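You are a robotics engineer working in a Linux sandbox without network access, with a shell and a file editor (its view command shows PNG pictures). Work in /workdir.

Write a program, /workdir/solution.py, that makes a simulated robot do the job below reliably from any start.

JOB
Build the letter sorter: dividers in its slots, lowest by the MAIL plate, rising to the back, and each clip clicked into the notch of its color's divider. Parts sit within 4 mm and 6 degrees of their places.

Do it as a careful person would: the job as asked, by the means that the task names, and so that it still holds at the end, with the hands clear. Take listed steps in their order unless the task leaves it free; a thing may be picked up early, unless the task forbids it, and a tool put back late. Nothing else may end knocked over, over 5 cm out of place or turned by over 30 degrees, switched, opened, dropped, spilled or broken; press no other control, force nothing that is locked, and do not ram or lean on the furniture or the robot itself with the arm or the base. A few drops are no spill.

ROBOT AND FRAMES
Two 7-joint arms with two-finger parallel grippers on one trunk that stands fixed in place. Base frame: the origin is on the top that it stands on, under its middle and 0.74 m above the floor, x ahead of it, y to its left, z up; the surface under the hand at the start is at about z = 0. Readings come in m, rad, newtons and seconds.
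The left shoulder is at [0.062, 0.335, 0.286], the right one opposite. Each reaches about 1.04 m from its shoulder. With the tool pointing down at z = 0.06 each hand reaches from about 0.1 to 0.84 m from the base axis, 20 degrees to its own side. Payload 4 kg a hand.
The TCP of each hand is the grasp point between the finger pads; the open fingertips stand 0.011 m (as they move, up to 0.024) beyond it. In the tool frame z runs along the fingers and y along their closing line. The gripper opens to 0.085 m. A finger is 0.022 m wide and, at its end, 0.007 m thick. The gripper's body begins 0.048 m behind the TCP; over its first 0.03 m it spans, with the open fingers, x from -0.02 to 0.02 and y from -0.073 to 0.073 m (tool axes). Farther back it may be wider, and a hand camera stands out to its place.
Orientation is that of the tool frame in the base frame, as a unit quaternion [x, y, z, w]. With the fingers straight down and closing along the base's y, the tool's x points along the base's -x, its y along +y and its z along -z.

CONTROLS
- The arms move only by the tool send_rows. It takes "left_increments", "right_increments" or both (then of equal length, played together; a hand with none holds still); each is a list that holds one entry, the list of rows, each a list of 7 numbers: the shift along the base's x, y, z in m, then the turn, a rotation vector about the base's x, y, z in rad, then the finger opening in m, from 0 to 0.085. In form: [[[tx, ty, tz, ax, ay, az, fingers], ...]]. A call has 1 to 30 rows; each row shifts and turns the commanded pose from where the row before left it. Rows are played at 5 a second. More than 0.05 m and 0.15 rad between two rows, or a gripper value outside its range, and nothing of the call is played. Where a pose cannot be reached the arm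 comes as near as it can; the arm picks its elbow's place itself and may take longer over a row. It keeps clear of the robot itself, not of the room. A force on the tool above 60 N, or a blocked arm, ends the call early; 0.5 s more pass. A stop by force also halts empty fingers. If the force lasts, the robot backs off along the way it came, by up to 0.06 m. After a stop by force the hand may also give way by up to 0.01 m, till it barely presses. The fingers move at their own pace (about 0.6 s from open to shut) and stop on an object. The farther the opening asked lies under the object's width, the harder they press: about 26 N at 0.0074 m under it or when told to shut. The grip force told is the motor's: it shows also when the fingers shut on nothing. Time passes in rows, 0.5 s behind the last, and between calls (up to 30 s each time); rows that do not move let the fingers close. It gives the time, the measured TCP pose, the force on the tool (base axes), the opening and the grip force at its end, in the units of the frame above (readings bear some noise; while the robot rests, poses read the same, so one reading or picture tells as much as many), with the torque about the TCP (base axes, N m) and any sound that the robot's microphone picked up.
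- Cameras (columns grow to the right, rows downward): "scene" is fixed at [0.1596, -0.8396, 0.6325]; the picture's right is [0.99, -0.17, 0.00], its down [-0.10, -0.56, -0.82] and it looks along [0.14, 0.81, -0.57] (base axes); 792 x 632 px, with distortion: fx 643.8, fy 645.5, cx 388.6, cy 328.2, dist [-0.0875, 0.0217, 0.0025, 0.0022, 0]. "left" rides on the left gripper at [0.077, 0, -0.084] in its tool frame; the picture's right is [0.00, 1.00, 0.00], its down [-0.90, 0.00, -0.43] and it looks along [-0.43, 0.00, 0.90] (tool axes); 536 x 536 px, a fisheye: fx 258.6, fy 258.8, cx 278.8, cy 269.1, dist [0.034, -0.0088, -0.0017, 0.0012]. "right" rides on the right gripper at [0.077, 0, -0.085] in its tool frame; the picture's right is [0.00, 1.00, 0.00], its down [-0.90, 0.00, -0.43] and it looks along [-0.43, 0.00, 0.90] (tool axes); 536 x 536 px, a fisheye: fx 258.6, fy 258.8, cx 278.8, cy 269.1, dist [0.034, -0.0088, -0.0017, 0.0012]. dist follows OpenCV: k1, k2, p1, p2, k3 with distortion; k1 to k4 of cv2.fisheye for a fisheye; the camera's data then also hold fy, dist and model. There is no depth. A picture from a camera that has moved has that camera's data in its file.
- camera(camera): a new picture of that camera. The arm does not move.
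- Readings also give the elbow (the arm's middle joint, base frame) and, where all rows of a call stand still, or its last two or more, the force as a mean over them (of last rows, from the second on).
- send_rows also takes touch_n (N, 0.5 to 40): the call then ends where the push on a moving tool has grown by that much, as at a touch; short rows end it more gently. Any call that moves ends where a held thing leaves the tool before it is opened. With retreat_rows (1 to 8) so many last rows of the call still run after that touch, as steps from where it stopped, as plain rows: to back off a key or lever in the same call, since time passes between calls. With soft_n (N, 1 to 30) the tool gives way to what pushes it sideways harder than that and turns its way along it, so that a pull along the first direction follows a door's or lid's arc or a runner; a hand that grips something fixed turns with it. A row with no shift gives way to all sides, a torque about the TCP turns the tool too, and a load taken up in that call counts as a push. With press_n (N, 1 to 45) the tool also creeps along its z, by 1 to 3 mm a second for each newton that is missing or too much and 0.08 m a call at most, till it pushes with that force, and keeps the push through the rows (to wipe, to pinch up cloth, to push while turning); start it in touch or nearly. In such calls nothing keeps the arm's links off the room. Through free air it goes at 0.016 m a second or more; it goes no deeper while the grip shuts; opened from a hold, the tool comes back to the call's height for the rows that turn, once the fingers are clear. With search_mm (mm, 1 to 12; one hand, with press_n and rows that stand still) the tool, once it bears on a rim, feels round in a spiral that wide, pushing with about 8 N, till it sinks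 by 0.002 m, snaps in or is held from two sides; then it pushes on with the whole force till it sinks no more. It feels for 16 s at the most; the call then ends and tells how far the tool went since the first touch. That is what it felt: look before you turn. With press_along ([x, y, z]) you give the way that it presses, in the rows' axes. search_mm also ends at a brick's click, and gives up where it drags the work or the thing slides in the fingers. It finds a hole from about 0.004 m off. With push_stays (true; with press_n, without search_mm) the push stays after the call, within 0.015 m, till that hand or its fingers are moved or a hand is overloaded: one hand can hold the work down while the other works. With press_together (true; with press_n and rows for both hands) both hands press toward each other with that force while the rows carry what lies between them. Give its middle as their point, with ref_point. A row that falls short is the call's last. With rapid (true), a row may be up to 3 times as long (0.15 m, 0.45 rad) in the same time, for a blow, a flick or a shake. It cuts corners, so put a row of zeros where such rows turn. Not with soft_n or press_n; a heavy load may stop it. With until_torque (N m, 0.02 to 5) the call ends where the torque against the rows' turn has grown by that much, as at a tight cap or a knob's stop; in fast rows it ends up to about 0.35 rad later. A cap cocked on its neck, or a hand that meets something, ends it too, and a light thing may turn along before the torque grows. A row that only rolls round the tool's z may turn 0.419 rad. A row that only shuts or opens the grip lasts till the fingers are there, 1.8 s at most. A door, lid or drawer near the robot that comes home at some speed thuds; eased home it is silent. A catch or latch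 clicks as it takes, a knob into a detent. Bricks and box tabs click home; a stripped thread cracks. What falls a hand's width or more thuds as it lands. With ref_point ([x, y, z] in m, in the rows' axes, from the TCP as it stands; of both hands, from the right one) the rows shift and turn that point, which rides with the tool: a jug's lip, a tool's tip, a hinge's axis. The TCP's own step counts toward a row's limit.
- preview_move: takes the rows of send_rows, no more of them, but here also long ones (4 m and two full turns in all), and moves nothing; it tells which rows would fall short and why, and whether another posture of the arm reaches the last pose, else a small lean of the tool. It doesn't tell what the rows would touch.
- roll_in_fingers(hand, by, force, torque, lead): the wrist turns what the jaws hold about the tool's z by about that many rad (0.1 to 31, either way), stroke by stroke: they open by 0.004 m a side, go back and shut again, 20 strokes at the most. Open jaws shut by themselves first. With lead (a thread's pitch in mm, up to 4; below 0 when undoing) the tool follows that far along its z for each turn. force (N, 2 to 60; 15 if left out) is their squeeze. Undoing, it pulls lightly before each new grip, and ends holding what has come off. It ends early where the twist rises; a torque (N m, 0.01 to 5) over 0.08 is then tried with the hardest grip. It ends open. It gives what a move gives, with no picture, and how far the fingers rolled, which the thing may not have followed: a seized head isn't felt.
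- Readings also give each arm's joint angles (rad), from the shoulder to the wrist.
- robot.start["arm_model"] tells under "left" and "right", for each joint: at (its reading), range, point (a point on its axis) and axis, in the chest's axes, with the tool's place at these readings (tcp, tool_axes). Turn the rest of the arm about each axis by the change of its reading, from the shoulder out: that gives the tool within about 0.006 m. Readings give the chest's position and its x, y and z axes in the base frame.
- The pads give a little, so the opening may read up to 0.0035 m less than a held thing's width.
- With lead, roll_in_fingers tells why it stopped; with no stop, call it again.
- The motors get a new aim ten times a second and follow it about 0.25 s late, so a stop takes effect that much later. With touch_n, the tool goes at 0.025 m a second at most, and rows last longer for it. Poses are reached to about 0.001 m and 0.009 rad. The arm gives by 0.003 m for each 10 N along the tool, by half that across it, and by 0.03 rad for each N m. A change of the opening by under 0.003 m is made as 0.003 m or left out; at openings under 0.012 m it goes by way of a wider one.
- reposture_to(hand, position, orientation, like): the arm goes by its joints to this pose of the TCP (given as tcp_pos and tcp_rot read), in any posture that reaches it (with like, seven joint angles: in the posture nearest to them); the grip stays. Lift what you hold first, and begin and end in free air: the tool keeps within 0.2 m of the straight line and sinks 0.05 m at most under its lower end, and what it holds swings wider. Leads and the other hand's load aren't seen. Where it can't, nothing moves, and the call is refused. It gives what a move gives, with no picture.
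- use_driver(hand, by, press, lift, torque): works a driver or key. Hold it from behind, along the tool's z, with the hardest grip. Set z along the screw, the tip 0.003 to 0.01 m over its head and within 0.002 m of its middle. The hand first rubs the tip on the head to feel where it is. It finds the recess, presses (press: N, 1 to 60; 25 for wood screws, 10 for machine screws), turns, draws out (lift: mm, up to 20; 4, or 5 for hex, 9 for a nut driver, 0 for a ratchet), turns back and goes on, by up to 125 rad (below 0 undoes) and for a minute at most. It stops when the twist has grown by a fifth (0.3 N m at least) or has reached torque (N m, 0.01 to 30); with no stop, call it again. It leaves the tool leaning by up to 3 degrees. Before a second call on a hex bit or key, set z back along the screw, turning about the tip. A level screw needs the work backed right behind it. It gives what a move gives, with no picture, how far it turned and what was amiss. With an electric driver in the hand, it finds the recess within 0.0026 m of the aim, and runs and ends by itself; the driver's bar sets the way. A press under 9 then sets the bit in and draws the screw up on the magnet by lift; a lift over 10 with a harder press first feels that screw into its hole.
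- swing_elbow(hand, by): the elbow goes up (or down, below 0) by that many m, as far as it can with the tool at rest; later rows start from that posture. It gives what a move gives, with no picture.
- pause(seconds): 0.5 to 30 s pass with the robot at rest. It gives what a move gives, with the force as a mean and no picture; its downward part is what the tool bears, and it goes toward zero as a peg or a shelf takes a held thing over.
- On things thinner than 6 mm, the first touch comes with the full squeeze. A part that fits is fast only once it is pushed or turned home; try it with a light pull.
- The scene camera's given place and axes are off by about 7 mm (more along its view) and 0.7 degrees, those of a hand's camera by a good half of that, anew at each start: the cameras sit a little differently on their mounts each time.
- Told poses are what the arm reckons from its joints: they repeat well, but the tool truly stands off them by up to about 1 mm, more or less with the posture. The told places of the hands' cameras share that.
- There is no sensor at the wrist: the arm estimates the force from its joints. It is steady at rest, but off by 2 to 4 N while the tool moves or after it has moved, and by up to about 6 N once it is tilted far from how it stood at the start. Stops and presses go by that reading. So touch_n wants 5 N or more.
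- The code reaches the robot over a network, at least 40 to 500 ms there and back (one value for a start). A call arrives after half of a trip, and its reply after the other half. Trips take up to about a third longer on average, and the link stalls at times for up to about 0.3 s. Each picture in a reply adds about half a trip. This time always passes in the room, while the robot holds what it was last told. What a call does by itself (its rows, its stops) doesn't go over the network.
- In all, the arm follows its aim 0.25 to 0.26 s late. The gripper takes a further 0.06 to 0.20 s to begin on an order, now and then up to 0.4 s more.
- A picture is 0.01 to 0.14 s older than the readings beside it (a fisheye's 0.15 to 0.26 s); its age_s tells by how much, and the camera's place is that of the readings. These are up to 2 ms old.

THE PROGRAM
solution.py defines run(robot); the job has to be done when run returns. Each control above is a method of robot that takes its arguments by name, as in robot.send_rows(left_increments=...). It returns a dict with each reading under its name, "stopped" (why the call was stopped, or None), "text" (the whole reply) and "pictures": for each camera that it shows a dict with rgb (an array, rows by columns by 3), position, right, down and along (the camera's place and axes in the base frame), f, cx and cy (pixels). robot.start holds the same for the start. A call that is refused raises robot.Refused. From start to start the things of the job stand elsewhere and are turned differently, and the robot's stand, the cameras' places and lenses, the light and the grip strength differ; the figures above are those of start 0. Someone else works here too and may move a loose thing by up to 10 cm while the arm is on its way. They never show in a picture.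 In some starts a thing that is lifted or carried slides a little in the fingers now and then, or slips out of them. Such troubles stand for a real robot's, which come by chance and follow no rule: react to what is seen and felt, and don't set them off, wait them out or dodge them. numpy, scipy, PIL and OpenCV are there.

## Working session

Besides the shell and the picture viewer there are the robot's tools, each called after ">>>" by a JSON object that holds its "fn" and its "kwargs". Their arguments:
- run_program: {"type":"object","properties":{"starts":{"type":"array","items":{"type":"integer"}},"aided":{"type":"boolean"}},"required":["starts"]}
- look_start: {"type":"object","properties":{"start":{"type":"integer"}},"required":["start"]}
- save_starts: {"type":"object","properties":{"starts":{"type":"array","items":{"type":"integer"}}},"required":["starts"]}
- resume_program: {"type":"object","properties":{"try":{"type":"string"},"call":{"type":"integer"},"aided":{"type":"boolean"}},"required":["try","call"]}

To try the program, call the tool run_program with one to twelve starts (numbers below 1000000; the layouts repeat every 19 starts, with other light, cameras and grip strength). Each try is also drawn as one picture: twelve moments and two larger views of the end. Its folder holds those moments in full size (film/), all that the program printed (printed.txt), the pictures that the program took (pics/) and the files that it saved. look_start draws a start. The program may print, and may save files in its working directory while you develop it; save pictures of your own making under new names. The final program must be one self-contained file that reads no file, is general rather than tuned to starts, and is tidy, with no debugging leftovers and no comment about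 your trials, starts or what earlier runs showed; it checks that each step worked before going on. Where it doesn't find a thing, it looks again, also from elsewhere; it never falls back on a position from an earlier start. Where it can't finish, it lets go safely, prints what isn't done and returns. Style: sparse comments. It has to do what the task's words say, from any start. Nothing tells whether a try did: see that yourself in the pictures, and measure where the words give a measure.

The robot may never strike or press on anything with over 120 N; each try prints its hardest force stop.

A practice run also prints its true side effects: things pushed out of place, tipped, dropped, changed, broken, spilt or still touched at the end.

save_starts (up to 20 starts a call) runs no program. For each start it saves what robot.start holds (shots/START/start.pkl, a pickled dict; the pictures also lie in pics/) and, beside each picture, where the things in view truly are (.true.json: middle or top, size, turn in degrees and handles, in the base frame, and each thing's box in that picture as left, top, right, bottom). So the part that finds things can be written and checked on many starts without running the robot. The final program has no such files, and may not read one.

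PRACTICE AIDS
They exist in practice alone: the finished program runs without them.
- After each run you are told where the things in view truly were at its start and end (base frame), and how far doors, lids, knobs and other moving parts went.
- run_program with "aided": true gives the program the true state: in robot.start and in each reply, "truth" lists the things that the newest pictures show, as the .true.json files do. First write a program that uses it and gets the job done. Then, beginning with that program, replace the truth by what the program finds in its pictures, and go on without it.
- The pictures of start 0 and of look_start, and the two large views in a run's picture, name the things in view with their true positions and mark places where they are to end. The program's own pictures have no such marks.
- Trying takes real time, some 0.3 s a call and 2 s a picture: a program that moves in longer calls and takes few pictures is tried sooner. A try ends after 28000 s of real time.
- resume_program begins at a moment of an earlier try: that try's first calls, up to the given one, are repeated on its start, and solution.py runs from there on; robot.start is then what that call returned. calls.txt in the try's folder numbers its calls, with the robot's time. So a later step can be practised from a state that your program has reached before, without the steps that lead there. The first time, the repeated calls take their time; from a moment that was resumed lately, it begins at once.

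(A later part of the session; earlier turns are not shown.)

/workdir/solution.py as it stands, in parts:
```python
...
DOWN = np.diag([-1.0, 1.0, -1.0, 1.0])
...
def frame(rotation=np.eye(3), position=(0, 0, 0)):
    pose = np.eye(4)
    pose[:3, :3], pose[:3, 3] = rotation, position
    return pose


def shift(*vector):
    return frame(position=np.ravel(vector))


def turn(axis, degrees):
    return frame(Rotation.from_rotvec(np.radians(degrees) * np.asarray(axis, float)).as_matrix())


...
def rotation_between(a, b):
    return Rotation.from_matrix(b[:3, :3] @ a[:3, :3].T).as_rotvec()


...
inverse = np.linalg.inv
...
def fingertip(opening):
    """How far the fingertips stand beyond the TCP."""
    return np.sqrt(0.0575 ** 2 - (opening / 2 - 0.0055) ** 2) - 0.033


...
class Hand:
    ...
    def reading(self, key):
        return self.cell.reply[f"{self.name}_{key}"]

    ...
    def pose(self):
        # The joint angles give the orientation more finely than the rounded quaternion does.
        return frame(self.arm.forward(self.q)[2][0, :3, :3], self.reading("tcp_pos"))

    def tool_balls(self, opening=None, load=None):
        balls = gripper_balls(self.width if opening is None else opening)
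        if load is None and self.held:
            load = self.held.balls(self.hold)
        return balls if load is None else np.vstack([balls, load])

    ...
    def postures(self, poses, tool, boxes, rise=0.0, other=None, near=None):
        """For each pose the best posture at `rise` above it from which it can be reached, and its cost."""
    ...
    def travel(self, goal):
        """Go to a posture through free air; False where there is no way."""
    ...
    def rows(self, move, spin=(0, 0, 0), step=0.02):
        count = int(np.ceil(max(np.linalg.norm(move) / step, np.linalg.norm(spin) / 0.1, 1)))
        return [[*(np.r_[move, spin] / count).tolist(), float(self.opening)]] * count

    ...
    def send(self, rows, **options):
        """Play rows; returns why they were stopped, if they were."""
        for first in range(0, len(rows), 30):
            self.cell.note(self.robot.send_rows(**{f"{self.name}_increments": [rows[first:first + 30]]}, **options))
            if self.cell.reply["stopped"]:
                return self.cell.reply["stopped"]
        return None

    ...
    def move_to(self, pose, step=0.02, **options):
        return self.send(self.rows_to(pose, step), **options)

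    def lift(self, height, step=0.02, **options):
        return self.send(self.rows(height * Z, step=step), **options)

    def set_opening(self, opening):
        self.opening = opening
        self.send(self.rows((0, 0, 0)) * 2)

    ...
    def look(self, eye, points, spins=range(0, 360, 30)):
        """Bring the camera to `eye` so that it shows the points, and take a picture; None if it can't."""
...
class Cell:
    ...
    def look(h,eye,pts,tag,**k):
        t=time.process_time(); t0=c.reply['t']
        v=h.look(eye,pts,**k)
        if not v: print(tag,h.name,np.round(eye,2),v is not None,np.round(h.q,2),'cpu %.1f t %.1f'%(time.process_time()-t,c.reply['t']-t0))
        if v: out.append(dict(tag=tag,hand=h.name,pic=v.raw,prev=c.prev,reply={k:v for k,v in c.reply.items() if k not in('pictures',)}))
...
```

View /workdir/tmp/a.png

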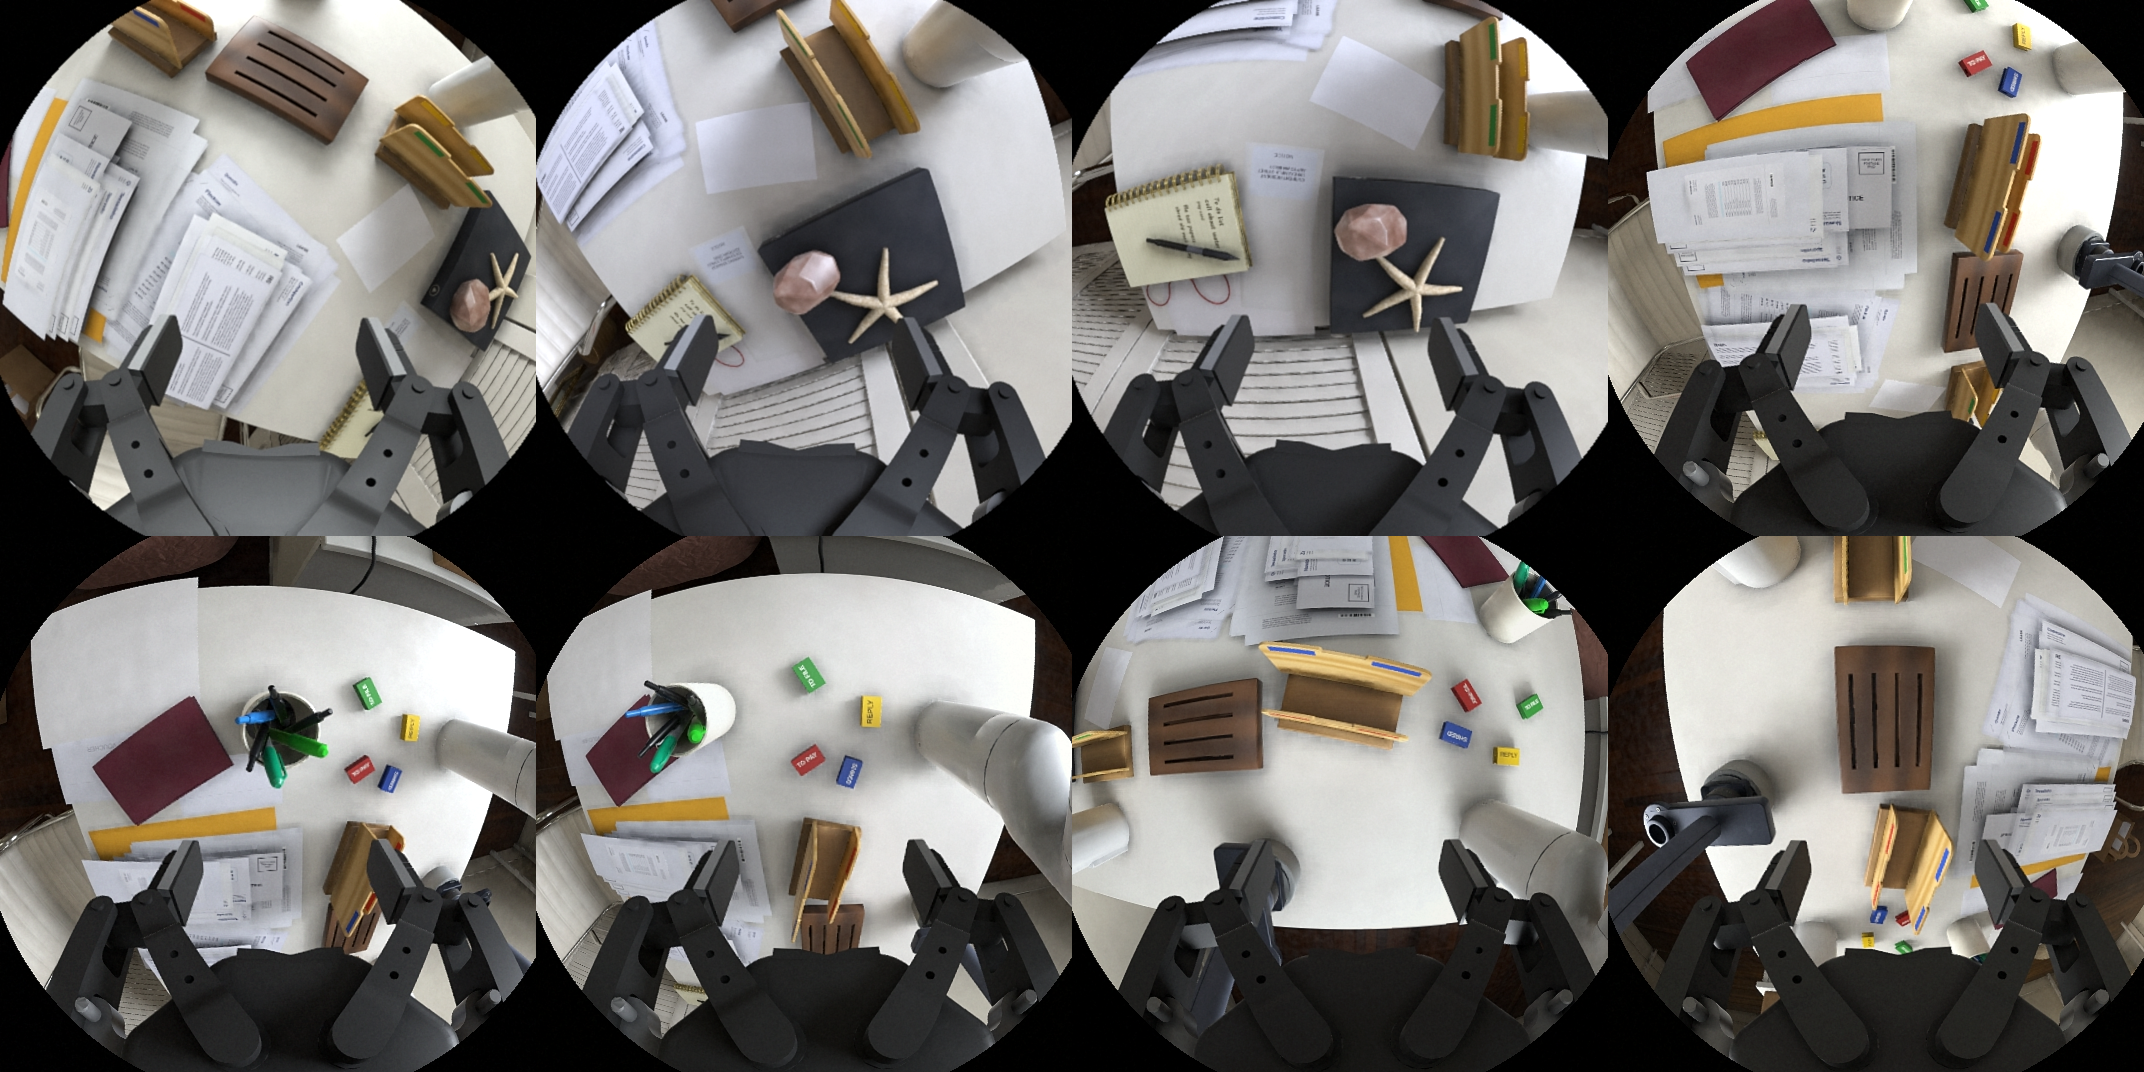

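View /workdir/tmp/b.png

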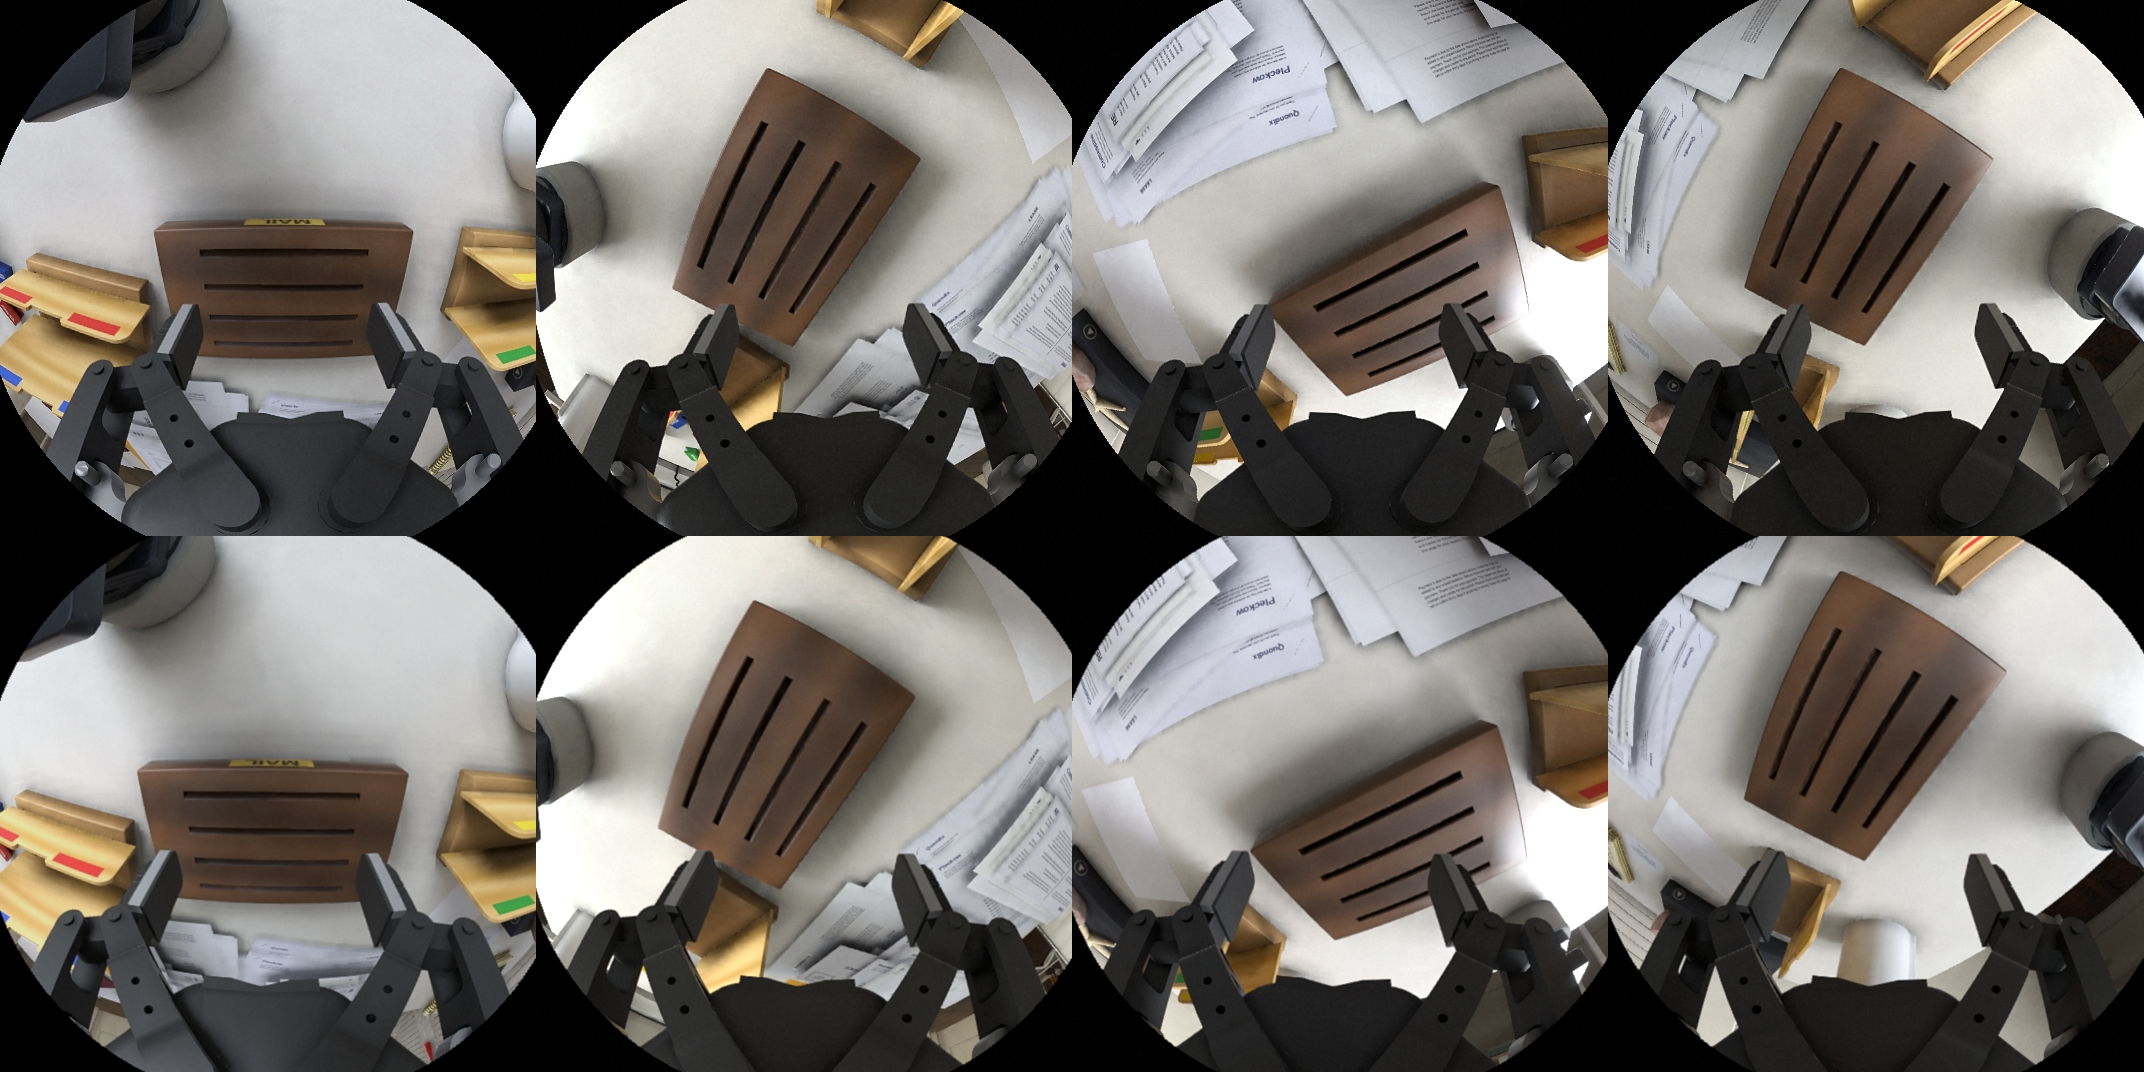

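```bash
cd /workdir; cat > dev/x_common.py <<'E'

import pickle, time
np.set_printoptions(precision=4,suppress=True,linewidth=200)
class Cell:
    def __init__(s,robot):
        s.robot=robot; s.reply=robot.start; s.hands=[]; s.obs=[]; s.T={}
    def note(s,r): s.prev=s.reply; s.reply=r
    def boxes(s,but=None): return [(shift(t['centre'])@turn(Z,t['yaw']),t['size']) for n,t in s.T.items() if ('divider' in n or 'base' in n) and n!=getattr(but,'name',None)]+[(shift(.39,-.36,.07),(.1,.1,.15))]
    def truth(s,cam='scene'):
        r=s.robot.camera(camera=cam)
        s.T.update({t['name']:t for t in r['truth']}); return r
class Load:
    def __init__(s,name,b): s.name=name; s.b=np.array(b)
    def balls(s,hold): return s.b
def goto(h,poses,rise=0.0,opening=None):
    q,cost=h.postures(np.array(poses),h.tool_balls(opening),[],rise=rise,near=h.q)
    k=cost.argmin(); assert np.isfinite(cost[k]),'no posture'
    assert h.travel(q[k]),'no way'
    return poses[k]
def rep(h,tag):
    r=h.cell.reply
    print(tag,'p',np.array(h.reading('tcp_pos')),'F',np.array(h.reading('wrist_force')),'M',np.array(h.reading('moment')),'w',h.width,h.reading('gripper_force'),r['stopped'],r.get('sound',''))
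def tr(c,name):
    t=c.T[name]; print('   ',name,t['centre'],t['yaw'],t['tilt'],t['foot_top_z'])
def settle(h,pose):
    h.move_to(pose); h.move_to(pose)
E
cat > dev/x1.py <<'E'
def run(robot):
    c=Cell(robot); c.hands=[Hand('right',c),Hand('left',c)]; R,L=c.hands
    c.truth(); c.truth('left'); c.truth('right')
    L.look((0.3,0.2,0.34),[(0.2,0.1,0)]); c.truth('left')
    b=c.T['letter sorter base']; B=shift(b['centre'][0],b['centre'][1],0)@turn(Z,b['yaw'])
    L.set_opening(0.0)
    goto(L,[shift(0.36,0.25,0.11)@turn(Y,40)@turn(Z,s)@DOWN for s in (90,)])
    d=c.T['red striped divider']; D=shift(d['centre'][0],d['centre'][1],0.070)@turn(Z,d['yaw'])
    R.set_opening(0.025)
    G=goto(R,[D@shift(0,0,-0.005)@turn(Z,s)@DOWN for s in (0,180)],0.09)
    settle(R,G); R.set_opening(0); rep(R,'grip'); hold=inverse(R.pose)@D
    R.held=Load('red striped divider',[(x,0,z,.006) for x in(-.08,-.04,0,.04,.08) for z in (0,.03,.055)])
    R.lift(0.12); rep(R,'lifted')
    S=B@shift(0,-0.042,0.024+0.065)
    goto(R,[S@shift(0,0,0.005)@inverse(hold)],0.08)
    for off in [(0,0),(0,.001),(0,.002),(0,.003),(0,-.001),(0,-.002),(0,-.003),(.002,0),(.004,0),(-.002,0),(-.004,0),(0,0)]:
        settle(R,S@shift(*off,0.004)@inverse(hold)); rep(R,'over %s'%(off,))
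        R.lift(-0.024,0.004,touch_n=8); rep(R,'   down')
        if off==(0,0): c.truth('left'); c.truth('right'); tr(c,'red striped divider'); tr(c,'letter sorter base')
        R.lift(S[2,3]+0.004-(R.pose@hold)[2,3])
    R.lift(-0.024,0.004,touch_n=8); rep(R,'   down'); print(c.reply['text'])
    R.set_opening(0.02); R.lift(0.05); c.truth('left'); c.truth('right'); tr(c,'red striped divider'); tr(c,'letter sorter base')
E
cat src/[1-4]_*.py dev/x_common.py dev/x1.py > solution.py
```

```text
(no output)
```

>>> {"fn": "run_program", "kwargs": {"starts": [0], "aided": true}}

```text
start 0: the program crashed; ended at 5 s after 7 calls; force stops 0; side effects: none; picture: runs/008_start0/film.png
truly, at the start (base frame, m): red striped divider middle [0.203, -0.107, 0.038], turned -102.0 degrees; yellow striped divider middle [0.165, 0.323, 0.046], turned -89.0 degrees; green striped divider middle [0.225, 0.324, 0.054], turned -89.0 degrees; blue striped divider middle [0.261, -0.12, 0.062], turned -102.0 degrees; red label clip middle [0.252, -0.286, 0.007], turned 34.0 degrees; yellow label clip middle [0.171, -0.353, 0.007], turned 90.0 degrees; green label clip middle [0.25, -0.398, 0.007], turned 123.0 degrees; blue label clip middle [0.196, -0.269, 0.007], turned -107.0 degrees; button of the blue pen middle [0.423, -0.374, 0.121], slid to -0.0 (shut 0.0, open 0.006); button of the side black pen middle [0.397, -0.397, 0.12], slid to -0.0 (shut 0.0, open 0.006); button of the front black pen middle [0.352, -0.379, 0.127], slid to -0.0 (shut 0.0, open 0.006); button of the rear black pen middle [0.417, -0.334, 0.121], slid to -0.0 (shut 0.0, open 0.006); teal marker cap middle [0.397, -0.328, 0.117], turned -164.0 degrees; green highlighter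 cap middle [0.361, -0.345, 0.107], turned -163.0 degrees; blue pen middle [0.387, -0.372, 0.061], turned 152.0 degrees; black pen middle [0.397, -0.364, 0.06], turned 144.0 degrees
truly, at the end (base frame, m): red striped divider middle [0.203, -0.107, 0.038], turned -102.0 degrees; yellow striped divider middle [0.165, 0.323, 0.046], turned -89.0 degrees; green striped divider middle [0.225, 0.324, 0.054], turned -89.0 degrees; blue striped divider middle [0.261, -0.12, 0.062], turned -102.0 degrees; red label clip middle [0.252, -0.286, 0.007], turned 34.0 degrees; yellow label clip middle [0.171, -0.353, 0.007], turned 90.0 degrees; green label clip middle [0.25, -0.398, 0.007], turned 123.0 degrees; blue label clip middle [0.196, -0.269, 0.007], turned -107.0 degrees; button of the blue pen middle [0.423, -0.374, 0.121], slid to -0.0 (shut 0.0, open 0.006); button of the side black pen middle [0.397, -0.397, 0.12], slid to -0.0 (shut 0.0, open 0.006); button of the front black pen middle [0.352, -0.379, 0.127], slid to -0.0 (shut 0.0, open 0.006); button of the rear black pen middle [0.417, -0.334, 0.121], slid to -0.0 (shut 0.0, open 0.006); teal marker cap middle [0.397, -0.328, 0.117], turned -164.0 degrees; green highlighter cap middle [0.361, -0.345, 0.107], turned -163.0 degrees; blue pen middle [0.387, -0.372, 0.061], turned 152.0 degrees; black pen middle [0.397, -0.364, 0.06], turned 144.0 degrees
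truly, parts that move: button of the blue pen slides from 0 (shut) to 6 (open) mm: -0 at the start, -0 to -0 on the way, -0 at the end; button of the side black pen slides from 0 (shut) to 6 (open) mm: -0 at the start, -0 to -0 on the way, -0 at the end; button of the front black pen slides from 0 (shut) to 6 (open) mm: -0 at the start, -0 to -0 on the way, -0 at the end; button of the rear black pen slides from 0 (shut) to 6 (open) mm: -0 at the start, -0 to -0 on the way, -0 at the end
Traceback (most recent call last):
  File "solution.py", line 545, in run
    b=c.T['letter sorter base']; B=shift(b['centre'][0],b['centre'][1],0)@turn(Z,b['yaw'])
      ~~~^^^^^^^^^^^^^^^^^^^^^^
KeyError: 'letter sorter base'
```

```bash
cd /workdir; sed -i "s/s.obs=\[\]; s.T={}/s.obs=[]; s.T={'letter sorter base':{'centre': [0.212, 0.09, 0.012], 'size': [0.19, 0.122, 0.024], 'yaw': -90.0, 'tilt': 0, 'foot_top_z': [0.0, 0.024]}}/" dev/x_common.py; sed -i "/L.look((0.3,0.2,0.34)/d" dev/x1.py
cat src/[1-4]_*.py dev/x_common.py dev/x1.py > solution.py
```

```text
(no output)
```

>>> {"fn": "run_program", "kwargs": {"starts": [0], "aided": true}}

```text
start 0: the program ran to its end; ended at 90 s after 71 calls; force stops 0; side effects: none; picture: runs/009_start0/film.png
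truly, at the start (base frame, m): red striped divider middle [0.203, -0.107, 0.038], turned -102.0 degrees; yellow striped divider middle [0.165, 0.323, 0.046], turned -89.0 degrees; green striped divider middle [0.225, 0.324, 0.054], turned -89.0 degrees; blue striped divider middle [0.261, -0.12, 0.062], turned -102.0 degrees; red label clip middle [0.252, -0.286, 0.007], turned 34.0 degrees; yellow label clip middle [0.171, -0.353, 0.007], turned 90.0 degrees; green label clip middle [0.25, -0.398, 0.007], turned 123.0 degrees; blue label clip middle [0.196, -0.269, 0.007], turned -107.0 degrees; button of the blue pen middle [0.423, -0.374, 0.121], slid to -0.0 (shut 0.0, open 0.006); button of the side black pen middle [0.397, -0.397, 0.12], slid to -0.0 (shut 0.0, open 0.006); button of the front black pen middle [0.352, -0.379, 0.127], slid to -0.0 (shut 0.0, open 0.006); button of the rear black pen middle [0.417, -0.334, 0.121], slid to -0.0 (shut 0.0, open 0.006); teal marker cap middle [0.397, -0.328, 0.117], turned -164.0 degrees; green highlighter cap middle [0.361, -0.345, 0.107], turned -163.0 degrees; blue pen middle [0.387, -0.372, 0.061], turned 152.0 degrees; black pen middle [0.397, -0.364, 0.06], turned 144.0 degrees
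truly, at the end (base frame, m): red striped divider middle [0.17, 0.089, 0.042], turned -90.0 degrees; yellow striped divider middle [0.165, 0.323, 0.046], turned -89.0 degrees; green striped divider middle [0.225, 0.324, 0.054], turned -89.0 degrees; blue striped divider middle [0.261, -0.12, 0.062], turned -102.0 degrees; red label clip middle [0.252, -0.286, 0.007], turned 34.0 degrees; yellow label clip middle [0.171, -0.353, 0.007], turned 90.0 degrees; green label clip middle [0.25, -0.398, 0.007], turned 123.0 degrees; blue label clip middle [0.196, -0.269, 0.007], turned -107.0 degrees; letter sorter base middle [0.212, 0.09, 0.012], turned -90.0 degrees; note sheet middle [0.33, 0.337, 0.0], its own corners [[0.281, 0.413, 0.0], [0.241, 0.321, 0.0], [0.378, 0.261, 0.0], [0.419, 0.352, 0.0]], 100% lying open; divider holder middle [0.195, 0.324, 0.01], turned -89.0 degrees; stapled clinic bill middle [0.515, 0.143, 0.002], turned 76.0 degrees; folded receipt middle [0.548, 0.161, 0.022], turned 0.0 degrees; phone bill envelope middle [0.559, 0.196, 0.017], turned -3.0 degrees; water bill envelope middle [0.546, 0.155, 0.021], turned 1.0 degrees; stapled lease middle [0.533, 0.147, 0.003], turned 90.0 degrees
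truly, parts that move: button of the blue pen slides from 0 (shut) to 6 (open) mm: -0 at the start, -0 to -0 on the way, -0 at the end; button of the side black pen slides from 0 (shut) to 6 (open) mm: -0 at the start, -0 to -0 on the way, -0 at the end; button of the front black pen slides from 0 (shut) to 6 (open) mm: -0 at the start, -0 to -0 on the way, -0 at the end; button of the rear black pen slides from 0 (shut) to 6 (open) mm: -0 at the start, -0 to -0 on the way, -0 at the end
.0926 0.0877] F [ 0.7 -0.3 -0.3] M [-0.07  0.    0.02] w 0.0039 22.7 None 
   down p [0.1703 0.0914 0.0669] F [-0.3 -2.2 -0.3] M [-0.05 -0.07  0.21] w 0.0039 22.0 stopped in row 6 (right hand): the force on the tool changed by as much as was asked; the commanded pose now lies on the row's line, as far along as the tool got 
over (-0.004, 0) p [0.1705 0.0944 0.0883] F [ 0.4  0.2 -0.7] M [0.03 0.01 0.06] w 0.0039 21.6 None 
   down p [0.1702 0.0938 0.0819] F [-0.7  0.   0.1] M [ 0.04 -0.14 -0.02] w 0.0039 22.4 stopped in row 4 (right hand): the force on the tool changed by as much as was asked; the commanded pose now lies on the row's line, as far along as the tool got 
over (0, 0) p [0.1698 0.0905 0.0868] F [-0.9 -0.1  0.1] M [ 0.   -0.21  0.18] w 0.0039 22.1 None 
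   down p [0.1698 0.0911 0.0668] F [-0.8 -0.6  1.2] M [-0.03 -0.29 -0.01] w 0.0039 22.3 stopped in row 6 (right hand): the force on the tool changed by as much as was asked; the commanded pose now lies on the row's line, as far along as the tool got 
    red striped divider [0.17, 0.09, 0.042] -90.0 0 [0.009, 0.074]
    letter sorter base [0.212, 0.09, 0.012] -90.0 0 [0.0, 0.024]
   down p [0.1702 0.0906 0.0667] F [0.3 0.6 2. ] M [-0.11  0.06  0.02] w 0.0039 22.6 stopped in row 6 (right hand): the force on the tool changed by as much as was asked; the commanded pose now lies on the row's line, as far along as the tool got 
t: 87.0
left_tcp_pos: [0.3599, 0.25, 0.11]
left_tcp_rot: [-0.663, 0.665, 0.241, -0.243]
left_wrist_force: [-1.8, -3.8, -0.5]
left_moment: [0.34, 0.25, -0.63]
left_gripper_width: 0.0
left_gripper_force: 20.9
left_joint angles: [0.215, 0.785, 0.096, 1.635, -0.148, 1.422, 1.527]
left_elbow: [0.3521, 0.2721, 0.583]
right_tcp_pos: [0.1702, 0.0906, 0.0667]
right_tcp_rot: [0.709, -0.705, -0.004, 0.001]
right_wrist_force: [0.3, 0.6, 2.0]
right_moment: [-0.11, 0.06, 0.02]
right_gripper_width: 0.0039
right_gripper_force: 22.6
right_joint angles: [0.651, 0.967, -1.117, 1.848, 1.025, 1.037, 2.512]
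right_elbow: [0.338, -0.1291, 0.5299]
right joints allow a turn about the tool's z of: [6.283, -0.698]
chest position: [-0.0, 0.0002, 0.2858]
chest axes: [[1.0, 0.0, 0.0], [0.0, 1.0, 0.0], [0.0, 0.0, 1.0]]
stopped in row 6 (right hand): the force on the tool changed by as much as was asked; the commanded pose now lies on the row's line, as far along as the tool got
    red striped divider [0.17, 0.089, 0.042] -90.0 0 [0.009, 0.074]
    letter sorter base [0.212, 0.09, 0.012] -90.0 0 [0.0, 0.024]
```

```bash
cd /workdir; cut -c1-130 runs/009_start0/printed.txt | head -36; ls runs/009_start0/pics
```

```text
grip p [ 0.2032 -0.1065  0.0649] F [-0.5 -0.7  0.9] M [ 0.22  0.03 -0.06] w 0.0039 22.0 None 
lifted p [ 0.2026 -0.1068  0.1859] F [ 0.7 -0.2 -0.5] M [-0.03  0.12  0.09] w 0.0039 22.0 None 
over (0, 0) p [0.1709 0.0903 0.0874] F [0.5 0.4 0.1] M [-0.12 -0.02  0.18] w 0.0039 22.4 None 
   down p [0.1705 0.0906 0.0688] F [0.5 1.2 1.5] M [ 0.05  0.03 -0.03] w 0.0039 21.6 stopped in row 6 (right hand): the force on t
    red striped divider [0.17, 0.09, 0.042] -90.0 0 [0.009, 0.074]
    letter sorter base [0.212, 0.09, 0.012] -90.0 0 [0.0, 0.024]
over (0, 0.001) p [0.1709 0.0907 0.0879] F [0.2 0.4 0.4] M [ 0.04 -0.08 -0.05] w 0.0039 21.8 None 
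   down p [0.1706 0.0909 0.0688] F [ 1.2 -0.1  2.2] M [-0.21  0.02  0.17] w 0.0039 23.0 stopped in row 6 (right hand): the force o
over (0, 0.002) p [0.1717 0.0913 0.0874] F [ 2.4 -0.7  0.2] M [ 0.02  0.16 -0.1 ] w 0.0039 22.3 None 
   down p [0.1722 0.0912 0.0836] F [0.2 0.4 0.9] M [-0.14 -0.1   0.17] w 0.0039 22.1 stopped in row 4 (right hand): the force on t
over (0, 0.003) p [0.1736 0.0893 0.0874] F [ 0.4 -0.6 -0.4] M [0.   0.02 0.19] w 0.0039 21.8 None 
   down p [0.1739 0.0897 0.0835] F [-0.1 -0.9  0.8] M [ 0.06 -0.05  0.13] w 0.0039 22.0 stopped in row 3 (right hand): the force o
over (0, -0.001) p [0.1689 0.0904 0.0875] F [ 0.7 -1.1  0.3] M [ 0.27 -0.18  0.09] w 0.0039 21.9 None 
   down p [0.1694 0.0908 0.0689] F [1.5 0.1 0.8] M [ 0.04 -0.05  0.26] w 0.0039 21.8 stopped in row 6 (right hand): the force on t
over (0, -0.002) p [0.1684 0.0896 0.0873] F [ 0.7 -1.5  0.4] M [ 0.22  0.09 -0.09] w 0.0039 22.2 None 
   down p [0.1698 0.0907 0.0687] F [1.7 0.4 2.1] M [-0.04 -0.04  0.13] w 0.0039 21.8 stopped in row 6 (right hand): the force on t
over (0, -0.003) p [0.1675 0.091  0.088 ] F [-0.4 -0.1  0.2] M [ 0.1  -0.15  0.02] w 0.0039 21.8 None 
   down p [0.167  0.0893 0.0834] F [-0.2 -0.4  1.2] M [ 0.14 -0.11  0.12] w 0.0039 22.1 stopped in row 3 (right hand): the force o
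over (0.002, 0) p [0.1703 0.0884 0.0881] F [-1.   0.  -0.2] M [ 0.01 -0.22 -0.02] w 0.0039 22.4 None 
   down p [0.1701 0.0904 0.0686] F [-0.9  2.8  1. ] M [ 0.02 -0.39  0.07] w 0.0039 22.2 stopped in row 6 (right hand): the force o
over (0.004, 0) p [0.171  0.0862 0.0887] F [-0.2  0.6 -0.3] M [-0.16 -0.11  0.01] w 0.0039 22.2 None 
   down p [0.17   0.0878 0.0768] F [ 1.4 -0.9  0.6] M [ 0.06  0.02 -0.1 ] w 0.0039 22.3 stopped in row 6 (right hand): the force o
over (-0.002, 0) p [0.1708 0.0926 0.0877] F [ 0.7 -0.3 -0.3] M [-0.07  0.    0.02] w 0.0039 22.7 None 
   down p [0.1703 0.0914 0.0669] F [-0.3 -2.2 -0.3] M [-0.05 -0.07  0.21] w 0.0039 22.0 stopped in row 6 (right hand): the force o
over (-0.004, 0) p [0.1705 0.0944 0.0883] F [ 0.4  0.2 -0.7] M [0.03 0.01 0.06] w 0.0039 21.6 None 
   down p [0.1702 0.0938 0.0819] F [-0.7  0.   0.1] M [ 0.04 -0.14 -0.02] w 0.0039 22.4 stopped in row 4 (right hand): the force o
over (0, 0) p [0.1698 0.0905 0.0868] F [-0.9 -0.1  0.1] M [ 0.   -0.21  0.18] w 0.0039 22.1 None 
   down p [0.1698 0.0911 0.0668] F [-0.8 -0.6  1.2] M [-0.03 -0.29 -0.01] w 0.0039 22.3 stopped in row 6 (right hand): the force o
    red striped divider [0.17, 0.09, 0.042] -90.0 0 [0.009, 0.074]
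    letter sorter base [0.212, 0.09, 0.012] -90.0 0 [0.0, 0.024]
   down p [0.1702 0.0906 0.0667] F [0.3 0.6 2. ] M [-0.11  0.06  0.02] w 0.0039 22.6 stopped in row 6 (right hand): the force on t
t: 87.0
left_tcp_pos: [0.3599, 0.25, 0.11]
left_tcp_rot: [-0.663, 0.665, 0.241, -0.243]
left_wrist_force: [-1.8, -3.8, -0.5]
left_moment: [0.34, 0.25, -0.63]
000_left.json
000_left.png
000_right.json
000_right.png
000_scene.json
000_scene.png
001_scene.json
001_scene.png
002_left.json
002_left.png
003_right.json
003_right.png
023_left.json
023_left.png
024_right.json
024_right.png
078_left.json
078_left.png
079_right.json
079_right.png
085_left.json
085_left.png
086_right.json
086_right.png
```

View /workdir/runs/009_start0/film.png

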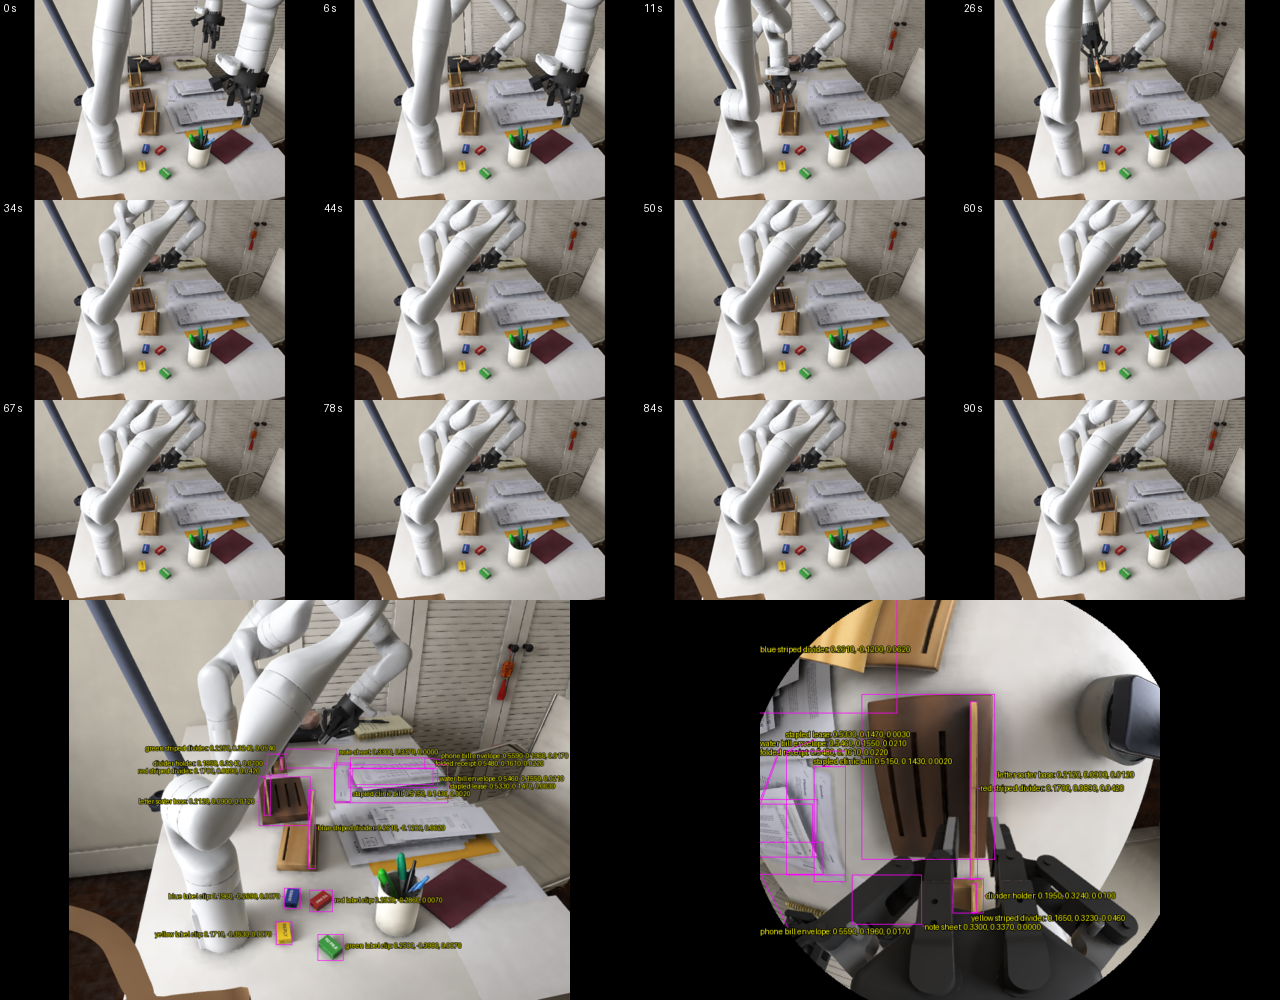

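```bash
cd /workdir; tail -3 runs/009_start0/calls.txt | cut -c1-200; cat > dev/x2.py <<'E'
def run(robot):
    c=Cell(robot); 
    if 'pictures' not in robot.start or 'arm_model' not in robot.start: print(list(robot.start))
    pics={n:robot.camera(camera=n)['pictures'][n] for n in('left','right')}
    r=robot.pause(seconds=0.5); robot.start=dict(robot.start,**{k:v for k,v in r.items() if k!='pictures'},pictures=pics) ; c.reply=robot.start
    c.hands=[Hand('right',c),Hand('left',c)]; R,L=c.hands; L.opening=0
    c.truth(); R.set_opening(0.06); R.lift(0.08)
    C=shift(0.252,-0.286,0.007)@turn(Z,34)@turn(X,90)
    print(C)
    # tool x along the clip
    def end_grasps(tilt):
        out=[]
        for s in (90,-90):
            Rm=turn(X,-(90-tilt))@turn(Z,s)@DOWN
            t=np.radians(tilt)
            tip=np.array([0,-0.005+0.011*np.sin(t),0.005-0.011*np.cos(t)])
            out.append(frame(Rm[:3,:3],tip-fingertip(0.04)*Rm[:3,2]))
        return out
    Gs=[C@g for g in end_grasps(45)]
    print([g[:3,2] for g in Gs])
    G=goto(R,Gs,0.09); c.truth('right')
    settle(R,G); c.truth('right'); R.set_opening(0.033); rep(R,'grip'); hold=inverse(R.pose)@C
    R.lift(0.1); c.truth('right'); tr(c,'red label clip')
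    Ps=[shift(0.27,-0.27,0.0125)@turn(Z,a) for a in range(0,360,30)]
    Ts=[p@inverse(hold) for p in Ps]
    q,cost=R.postures(np.array(Ts),R.tool_balls(),c.boxes(),rise=0.09,near=R.q); print(cost); k=cost.argmin()
    assert R.travel(q[k]); c.truth('right')
    settle(R,shift(0,0,0.004)@Ts[k]); R.lift(-0.008,0.002,touch_n=5); rep(R,'stood')
    R.set_opening(0.06); R.lift(0.1); c.truth('right'); tr(c,'red label clip')
    t=c.T['red label clip']; C=shift(t['centre'])@turn(Z,t['yaw'])
    R.set_opening(0.03)
    G=goto(R,[C@shift(0,0,0.0125-0.016+0.0245)@turn(Z,s)@DOWN for s in (0,180)],0.09); c.truth('right')
    settle(R,G); c.truth('right'); R.set_opening(0); rep(R,'grip'); hold=inverse(R.pose)@C
    R.lift(0.15); c.truth('right'); tr(c,'red label clip')
    c.truth('left'); t=c.T['red striped divider']
    S=shift(t['centre'][0],t['centre'][1],0.074)@turn(Z,t['yaw'])
    goto(R,[S@shift(0,0,0.0125+0.003)@turn(Z,s)@inverse(hold) for s in (0,180)],0.05); c.truth('right')
    T=min([S@shift(0,0,0.0125+0.003)@turn(Z,s)@inverse(hold) for s in (0,180)],key=lambda p:np.linalg.norm(rotation_between(p,R.pose)))
    settle(R,T); c.truth('right'); c.truth('left'); rep(R,'over'); tr(c,'red label clip')
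    R.lift(-0.025,0.003,touch_n=6); rep(R,'touch'); c.truth('left'); tr(c,'red label clip')
    for f in (8,12,16,20,25,30):
        R.send(R.rows((0,0,0))*8,press_n=f); rep(R,'press %d'%f); print(c.reply['text'].split('chest axes')[1][60:]); c.truth('left'); tr(c,'red label clip'); tr(c,'red striped divider')
    R.set_opening(0.03); R.lift(0.05); c.truth('left'); c.truth('right'); tr(c,'red label clip'); tr(c,'red striped divider'); tr(c,'letter sorter base')
E
cat src/[1-4]_*.py dev/x_common.py dev/x2.py > solution.py
```

```text
69 89.5 s send_rows
70 89.6 s camera
71 89.7 s camera
```

>>> {"fn": "resume_program", "kwargs": {"try": "009_start0", "call": 71, "aided": true}}

```text
start 0: the program crashed; ended at 122 s after 25 calls; force stops 0; side effects: none; picture: runs/010_start0/film.png
truly, at the start (base frame, m): red striped divider middle [0.203, -0.107, 0.038], turned -102.0 degrees; yellow striped divider middle [0.165, 0.323, 0.046], turned -89.0 degrees; green striped divider middle [0.225, 0.324, 0.054], turned -89.0 degrees; blue striped divider middle [0.261, -0.12, 0.062], turned -102.0 degrees; red label clip middle [0.252, -0.286, 0.007], turned 34.0 degrees; yellow label clip middle [0.171, -0.353, 0.007], turned 90.0 degrees; green label clip middle [0.25, -0.398, 0.007], turned 123.0 degrees; blue label clip middle [0.196, -0.269, 0.007], turned -107.0 degrees; button of the blue pen middle [0.423, -0.374, 0.121], slid to -0.0 (shut 0.0, open 0.006); button of the side black pen middle [0.397, -0.397, 0.12], slid to -0.0 (shut 0.0, open 0.006); button of the front black pen middle [0.352, -0.379, 0.127], slid to -0.0 (shut 0.0, open 0.006); button of the rear black pen middle [0.417, -0.334, 0.121], slid to -0.0 (shut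 0.0, open 0.006); teal marker cap middle [0.397, -0.328, 0.117], turned -164.0 degrees; green highlighter cap middle [0.361, -0.345, 0.107], turned -163.0 degrees; blue pen middle [0.387, -0.372, 0.061], turned 152.0 degrees; black pen middle [0.397, -0.364, 0.06], turned 144.0 degrees
truly, at the end (base frame, m): red striped divider middle [0.17, 0.089, 0.042], turned -90.0 degrees; yellow striped divider middle [0.165, 0.323, 0.046], turned -89.0 degrees; green striped divider middle [0.225, 0.324, 0.054], turned -89.0 degrees; blue striped divider middle [0.261, -0.12, 0.062], turned -102.0 degrees; red label clip middle [0.271, -0.27, 0.013], turned -60.0 degrees; yellow label clip middle [0.171, -0.353, 0.007], turned 90.0 degrees; green label clip middle [0.25, -0.398, 0.007], turned 123.0 degrees; blue label clip middle [0.196, -0.269, 0.007], turned -107.0 degrees; green highlighter cap middle [0.362, -0.342, 0.107], turned -159.0 degrees; teal marker cap middle [0.397, -0.328, 0.117], turned -165.0 degrees; black pen middle [0.372, -0.355, 0.061], turned 159.0 degrees; note sheet middle [0.33, 0.337, 0.0], its own corners [[0.281, 0.413, 0.0], [0.241, 0.321, 0.0], [0.378, 0.261, 0.0], [0.419, 0.352, 0.0]], 100% lying open; button of the front black pen middle [0.358, -0.388, 0.122], slid to -0.0 (shut 0.0, open 0.006); button of the rear black pen middle [0.417, -0.334, 0.121], slid to -0.0 (shut 0.0, open 0.006); green highlighter middle [0.382, -0.345, 0.062], turned -159.0 degrees; black pen middle [0.377, -0.367, 0.06], turned 146.0 degrees
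truly, parts that move: button of the blue pen slides from 0 (shut) to 6 (open) mm: -0 at the start, -0 to -0 on the way, -0 at the end; button of the side black pen slides from 0 (shut) to 6 (open) mm: -0 at the start, -0 to -0 on the way, -0 at the end; button of the front black pen slides from 0 (shut) to 6 (open) mm: -0 at the start, -0 to -0 on the way, -0 at the end; button of the rear black pen slides from 0 (shut) to 6 (open) mm: -0 at the start, -0 to -0 on the way, -0 at the end
[[ 0.829  -0.      0.5592  0.252 ]
 [ 0.5592  0.     -0.829  -0.286 ]
 [ 0.      1.      0.      0.007 ]
 [ 0.      0.      0.      1.    ]]
[array([-0.3954,  0.5862, -0.7071]), array([-0.3954,  0.5862, -0.7071])]
grip p [ 0.2598 -0.297   0.0261] F [-0.7  0.6  1.7] M [-0.07 -0.17  0.22] w 0.04 20.8 None 
    red label clip [0.252, -0.287, 0.107] 34.0 90 [0.1, 0.114]
[  inf   inf   inf   inf   inf   inf   inf   inf   inf   inf 0.271   inf]
stood p [ 0.2872 -0.2605  0.0258] F [-0.2  1.8  0. ] M [-0.34  0.02  0.11] w 0.04 20.5 stopped in row 4 (right hand): the force on the tool changed by as much as was asked; the commanded pose now lies on the row's line, as far along as the tool got 
    red label clip [0.271, -0.27, 0.013] -60.0 0 [0.0, 0.025]
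Traceback (most recent call last):
  File "solution.py", line 572, in run
    G=goto(R,[C@shift(0,0,0.0125-0.016+0.0245)@turn(Z,s)@DOWN for s in (0,180)],0.09); c.truth('right')
  File "solution.py", line 531, in goto
    k=cost.argmin(); assert np.isfinite(cost[k]),'no posture'
                            ~~~~~~~~~~~^^^^^^^^^
AssertionError: no posture
```

```bash
cd /workdir; tail -4 runs/010_start0/calls.txt | cut -c1-200; cat > dev/x3.py <<'E'
def resume(robot):
    c=Cell(robot)
    pics={n:robot.camera(camera=n)['pictures'][n] for n in('left','right')}
    r=robot.pause(seconds=0.5); robot.start=dict(robot.start,**{k:v for k,v in r.items() if k!='pictures'},pictures=pics) ; c.reply=robot.start
    c.hands=[Hand('right',c),Hand('left',c)]
    for h in c.hands: h.opening=h.width
    return c
def run(robot):
    c=resume(robot); R,L=c.hands; L.opening=0
    c.truth(); c.truth('right')
    t=c.T['red label clip']; C=shift(t['centre'][0],t['centre'][1],0.0125)@turn(Z,t['yaw'])
    R.set_opening(0.03)
    G=goto(R,[C@shift(0,0,0.0125-0.016)@turn(Y,t)@turn(Z,s)@DOWN@shift(0,0,-0.0245) for s in (0,180) for t in (-10,10)],0.09); c.truth('right')
    settle(R,G); c.truth('right'); R.set_opening(0); rep(R,'grip'); hold=inverse(R.pose)@C; print(hold)
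    R.lift(0.15); c.truth('right'); tr(c,'red label clip')
    c.truth('left'); t=c.T['red striped divider']
    S=shift(t['centre'][0],t['centre'][1],0.074)@turn(Z,t['yaw'])
    T=goto(R,[S@shift(0,0,0.0125+0.003)@turn(Z,s)@inverse(hold) for s in (0,180)],0.05); c.truth('right')
    settle(R,T); c.truth('right'); c.truth('left'); rep(R,'over'); tr(c,'red label clip')
    R.lift(-0.025,0.003,touch_n=6); rep(R,'touch'); c.truth('left'); tr(c,'red label clip')
    for f in (8,12,16,20,25,30):
        R.send(R.rows((0,0,0))*8,press_n=f,press_along=[0,0,-1]); rep(R,'press %d'%f); print(c.reply['text'].split('chest axes')[1][55:]); c.truth('left'); tr(c,'red label clip')
    R.set_opening(0.03); R.lift(0.05); c.truth('left'); c.truth('right'); tr(c,'red label clip'); tr(c,'red striped divider'); tr(c,'letter sorter base')
E
cat src/[1-4]_*.py dev/x_common.py dev/x3.py > solution.py
```

```text
93 118.8 s send_rows
94 120.3 s send_rows
95 120.4 s camera
96 121.8 s send_rows
```

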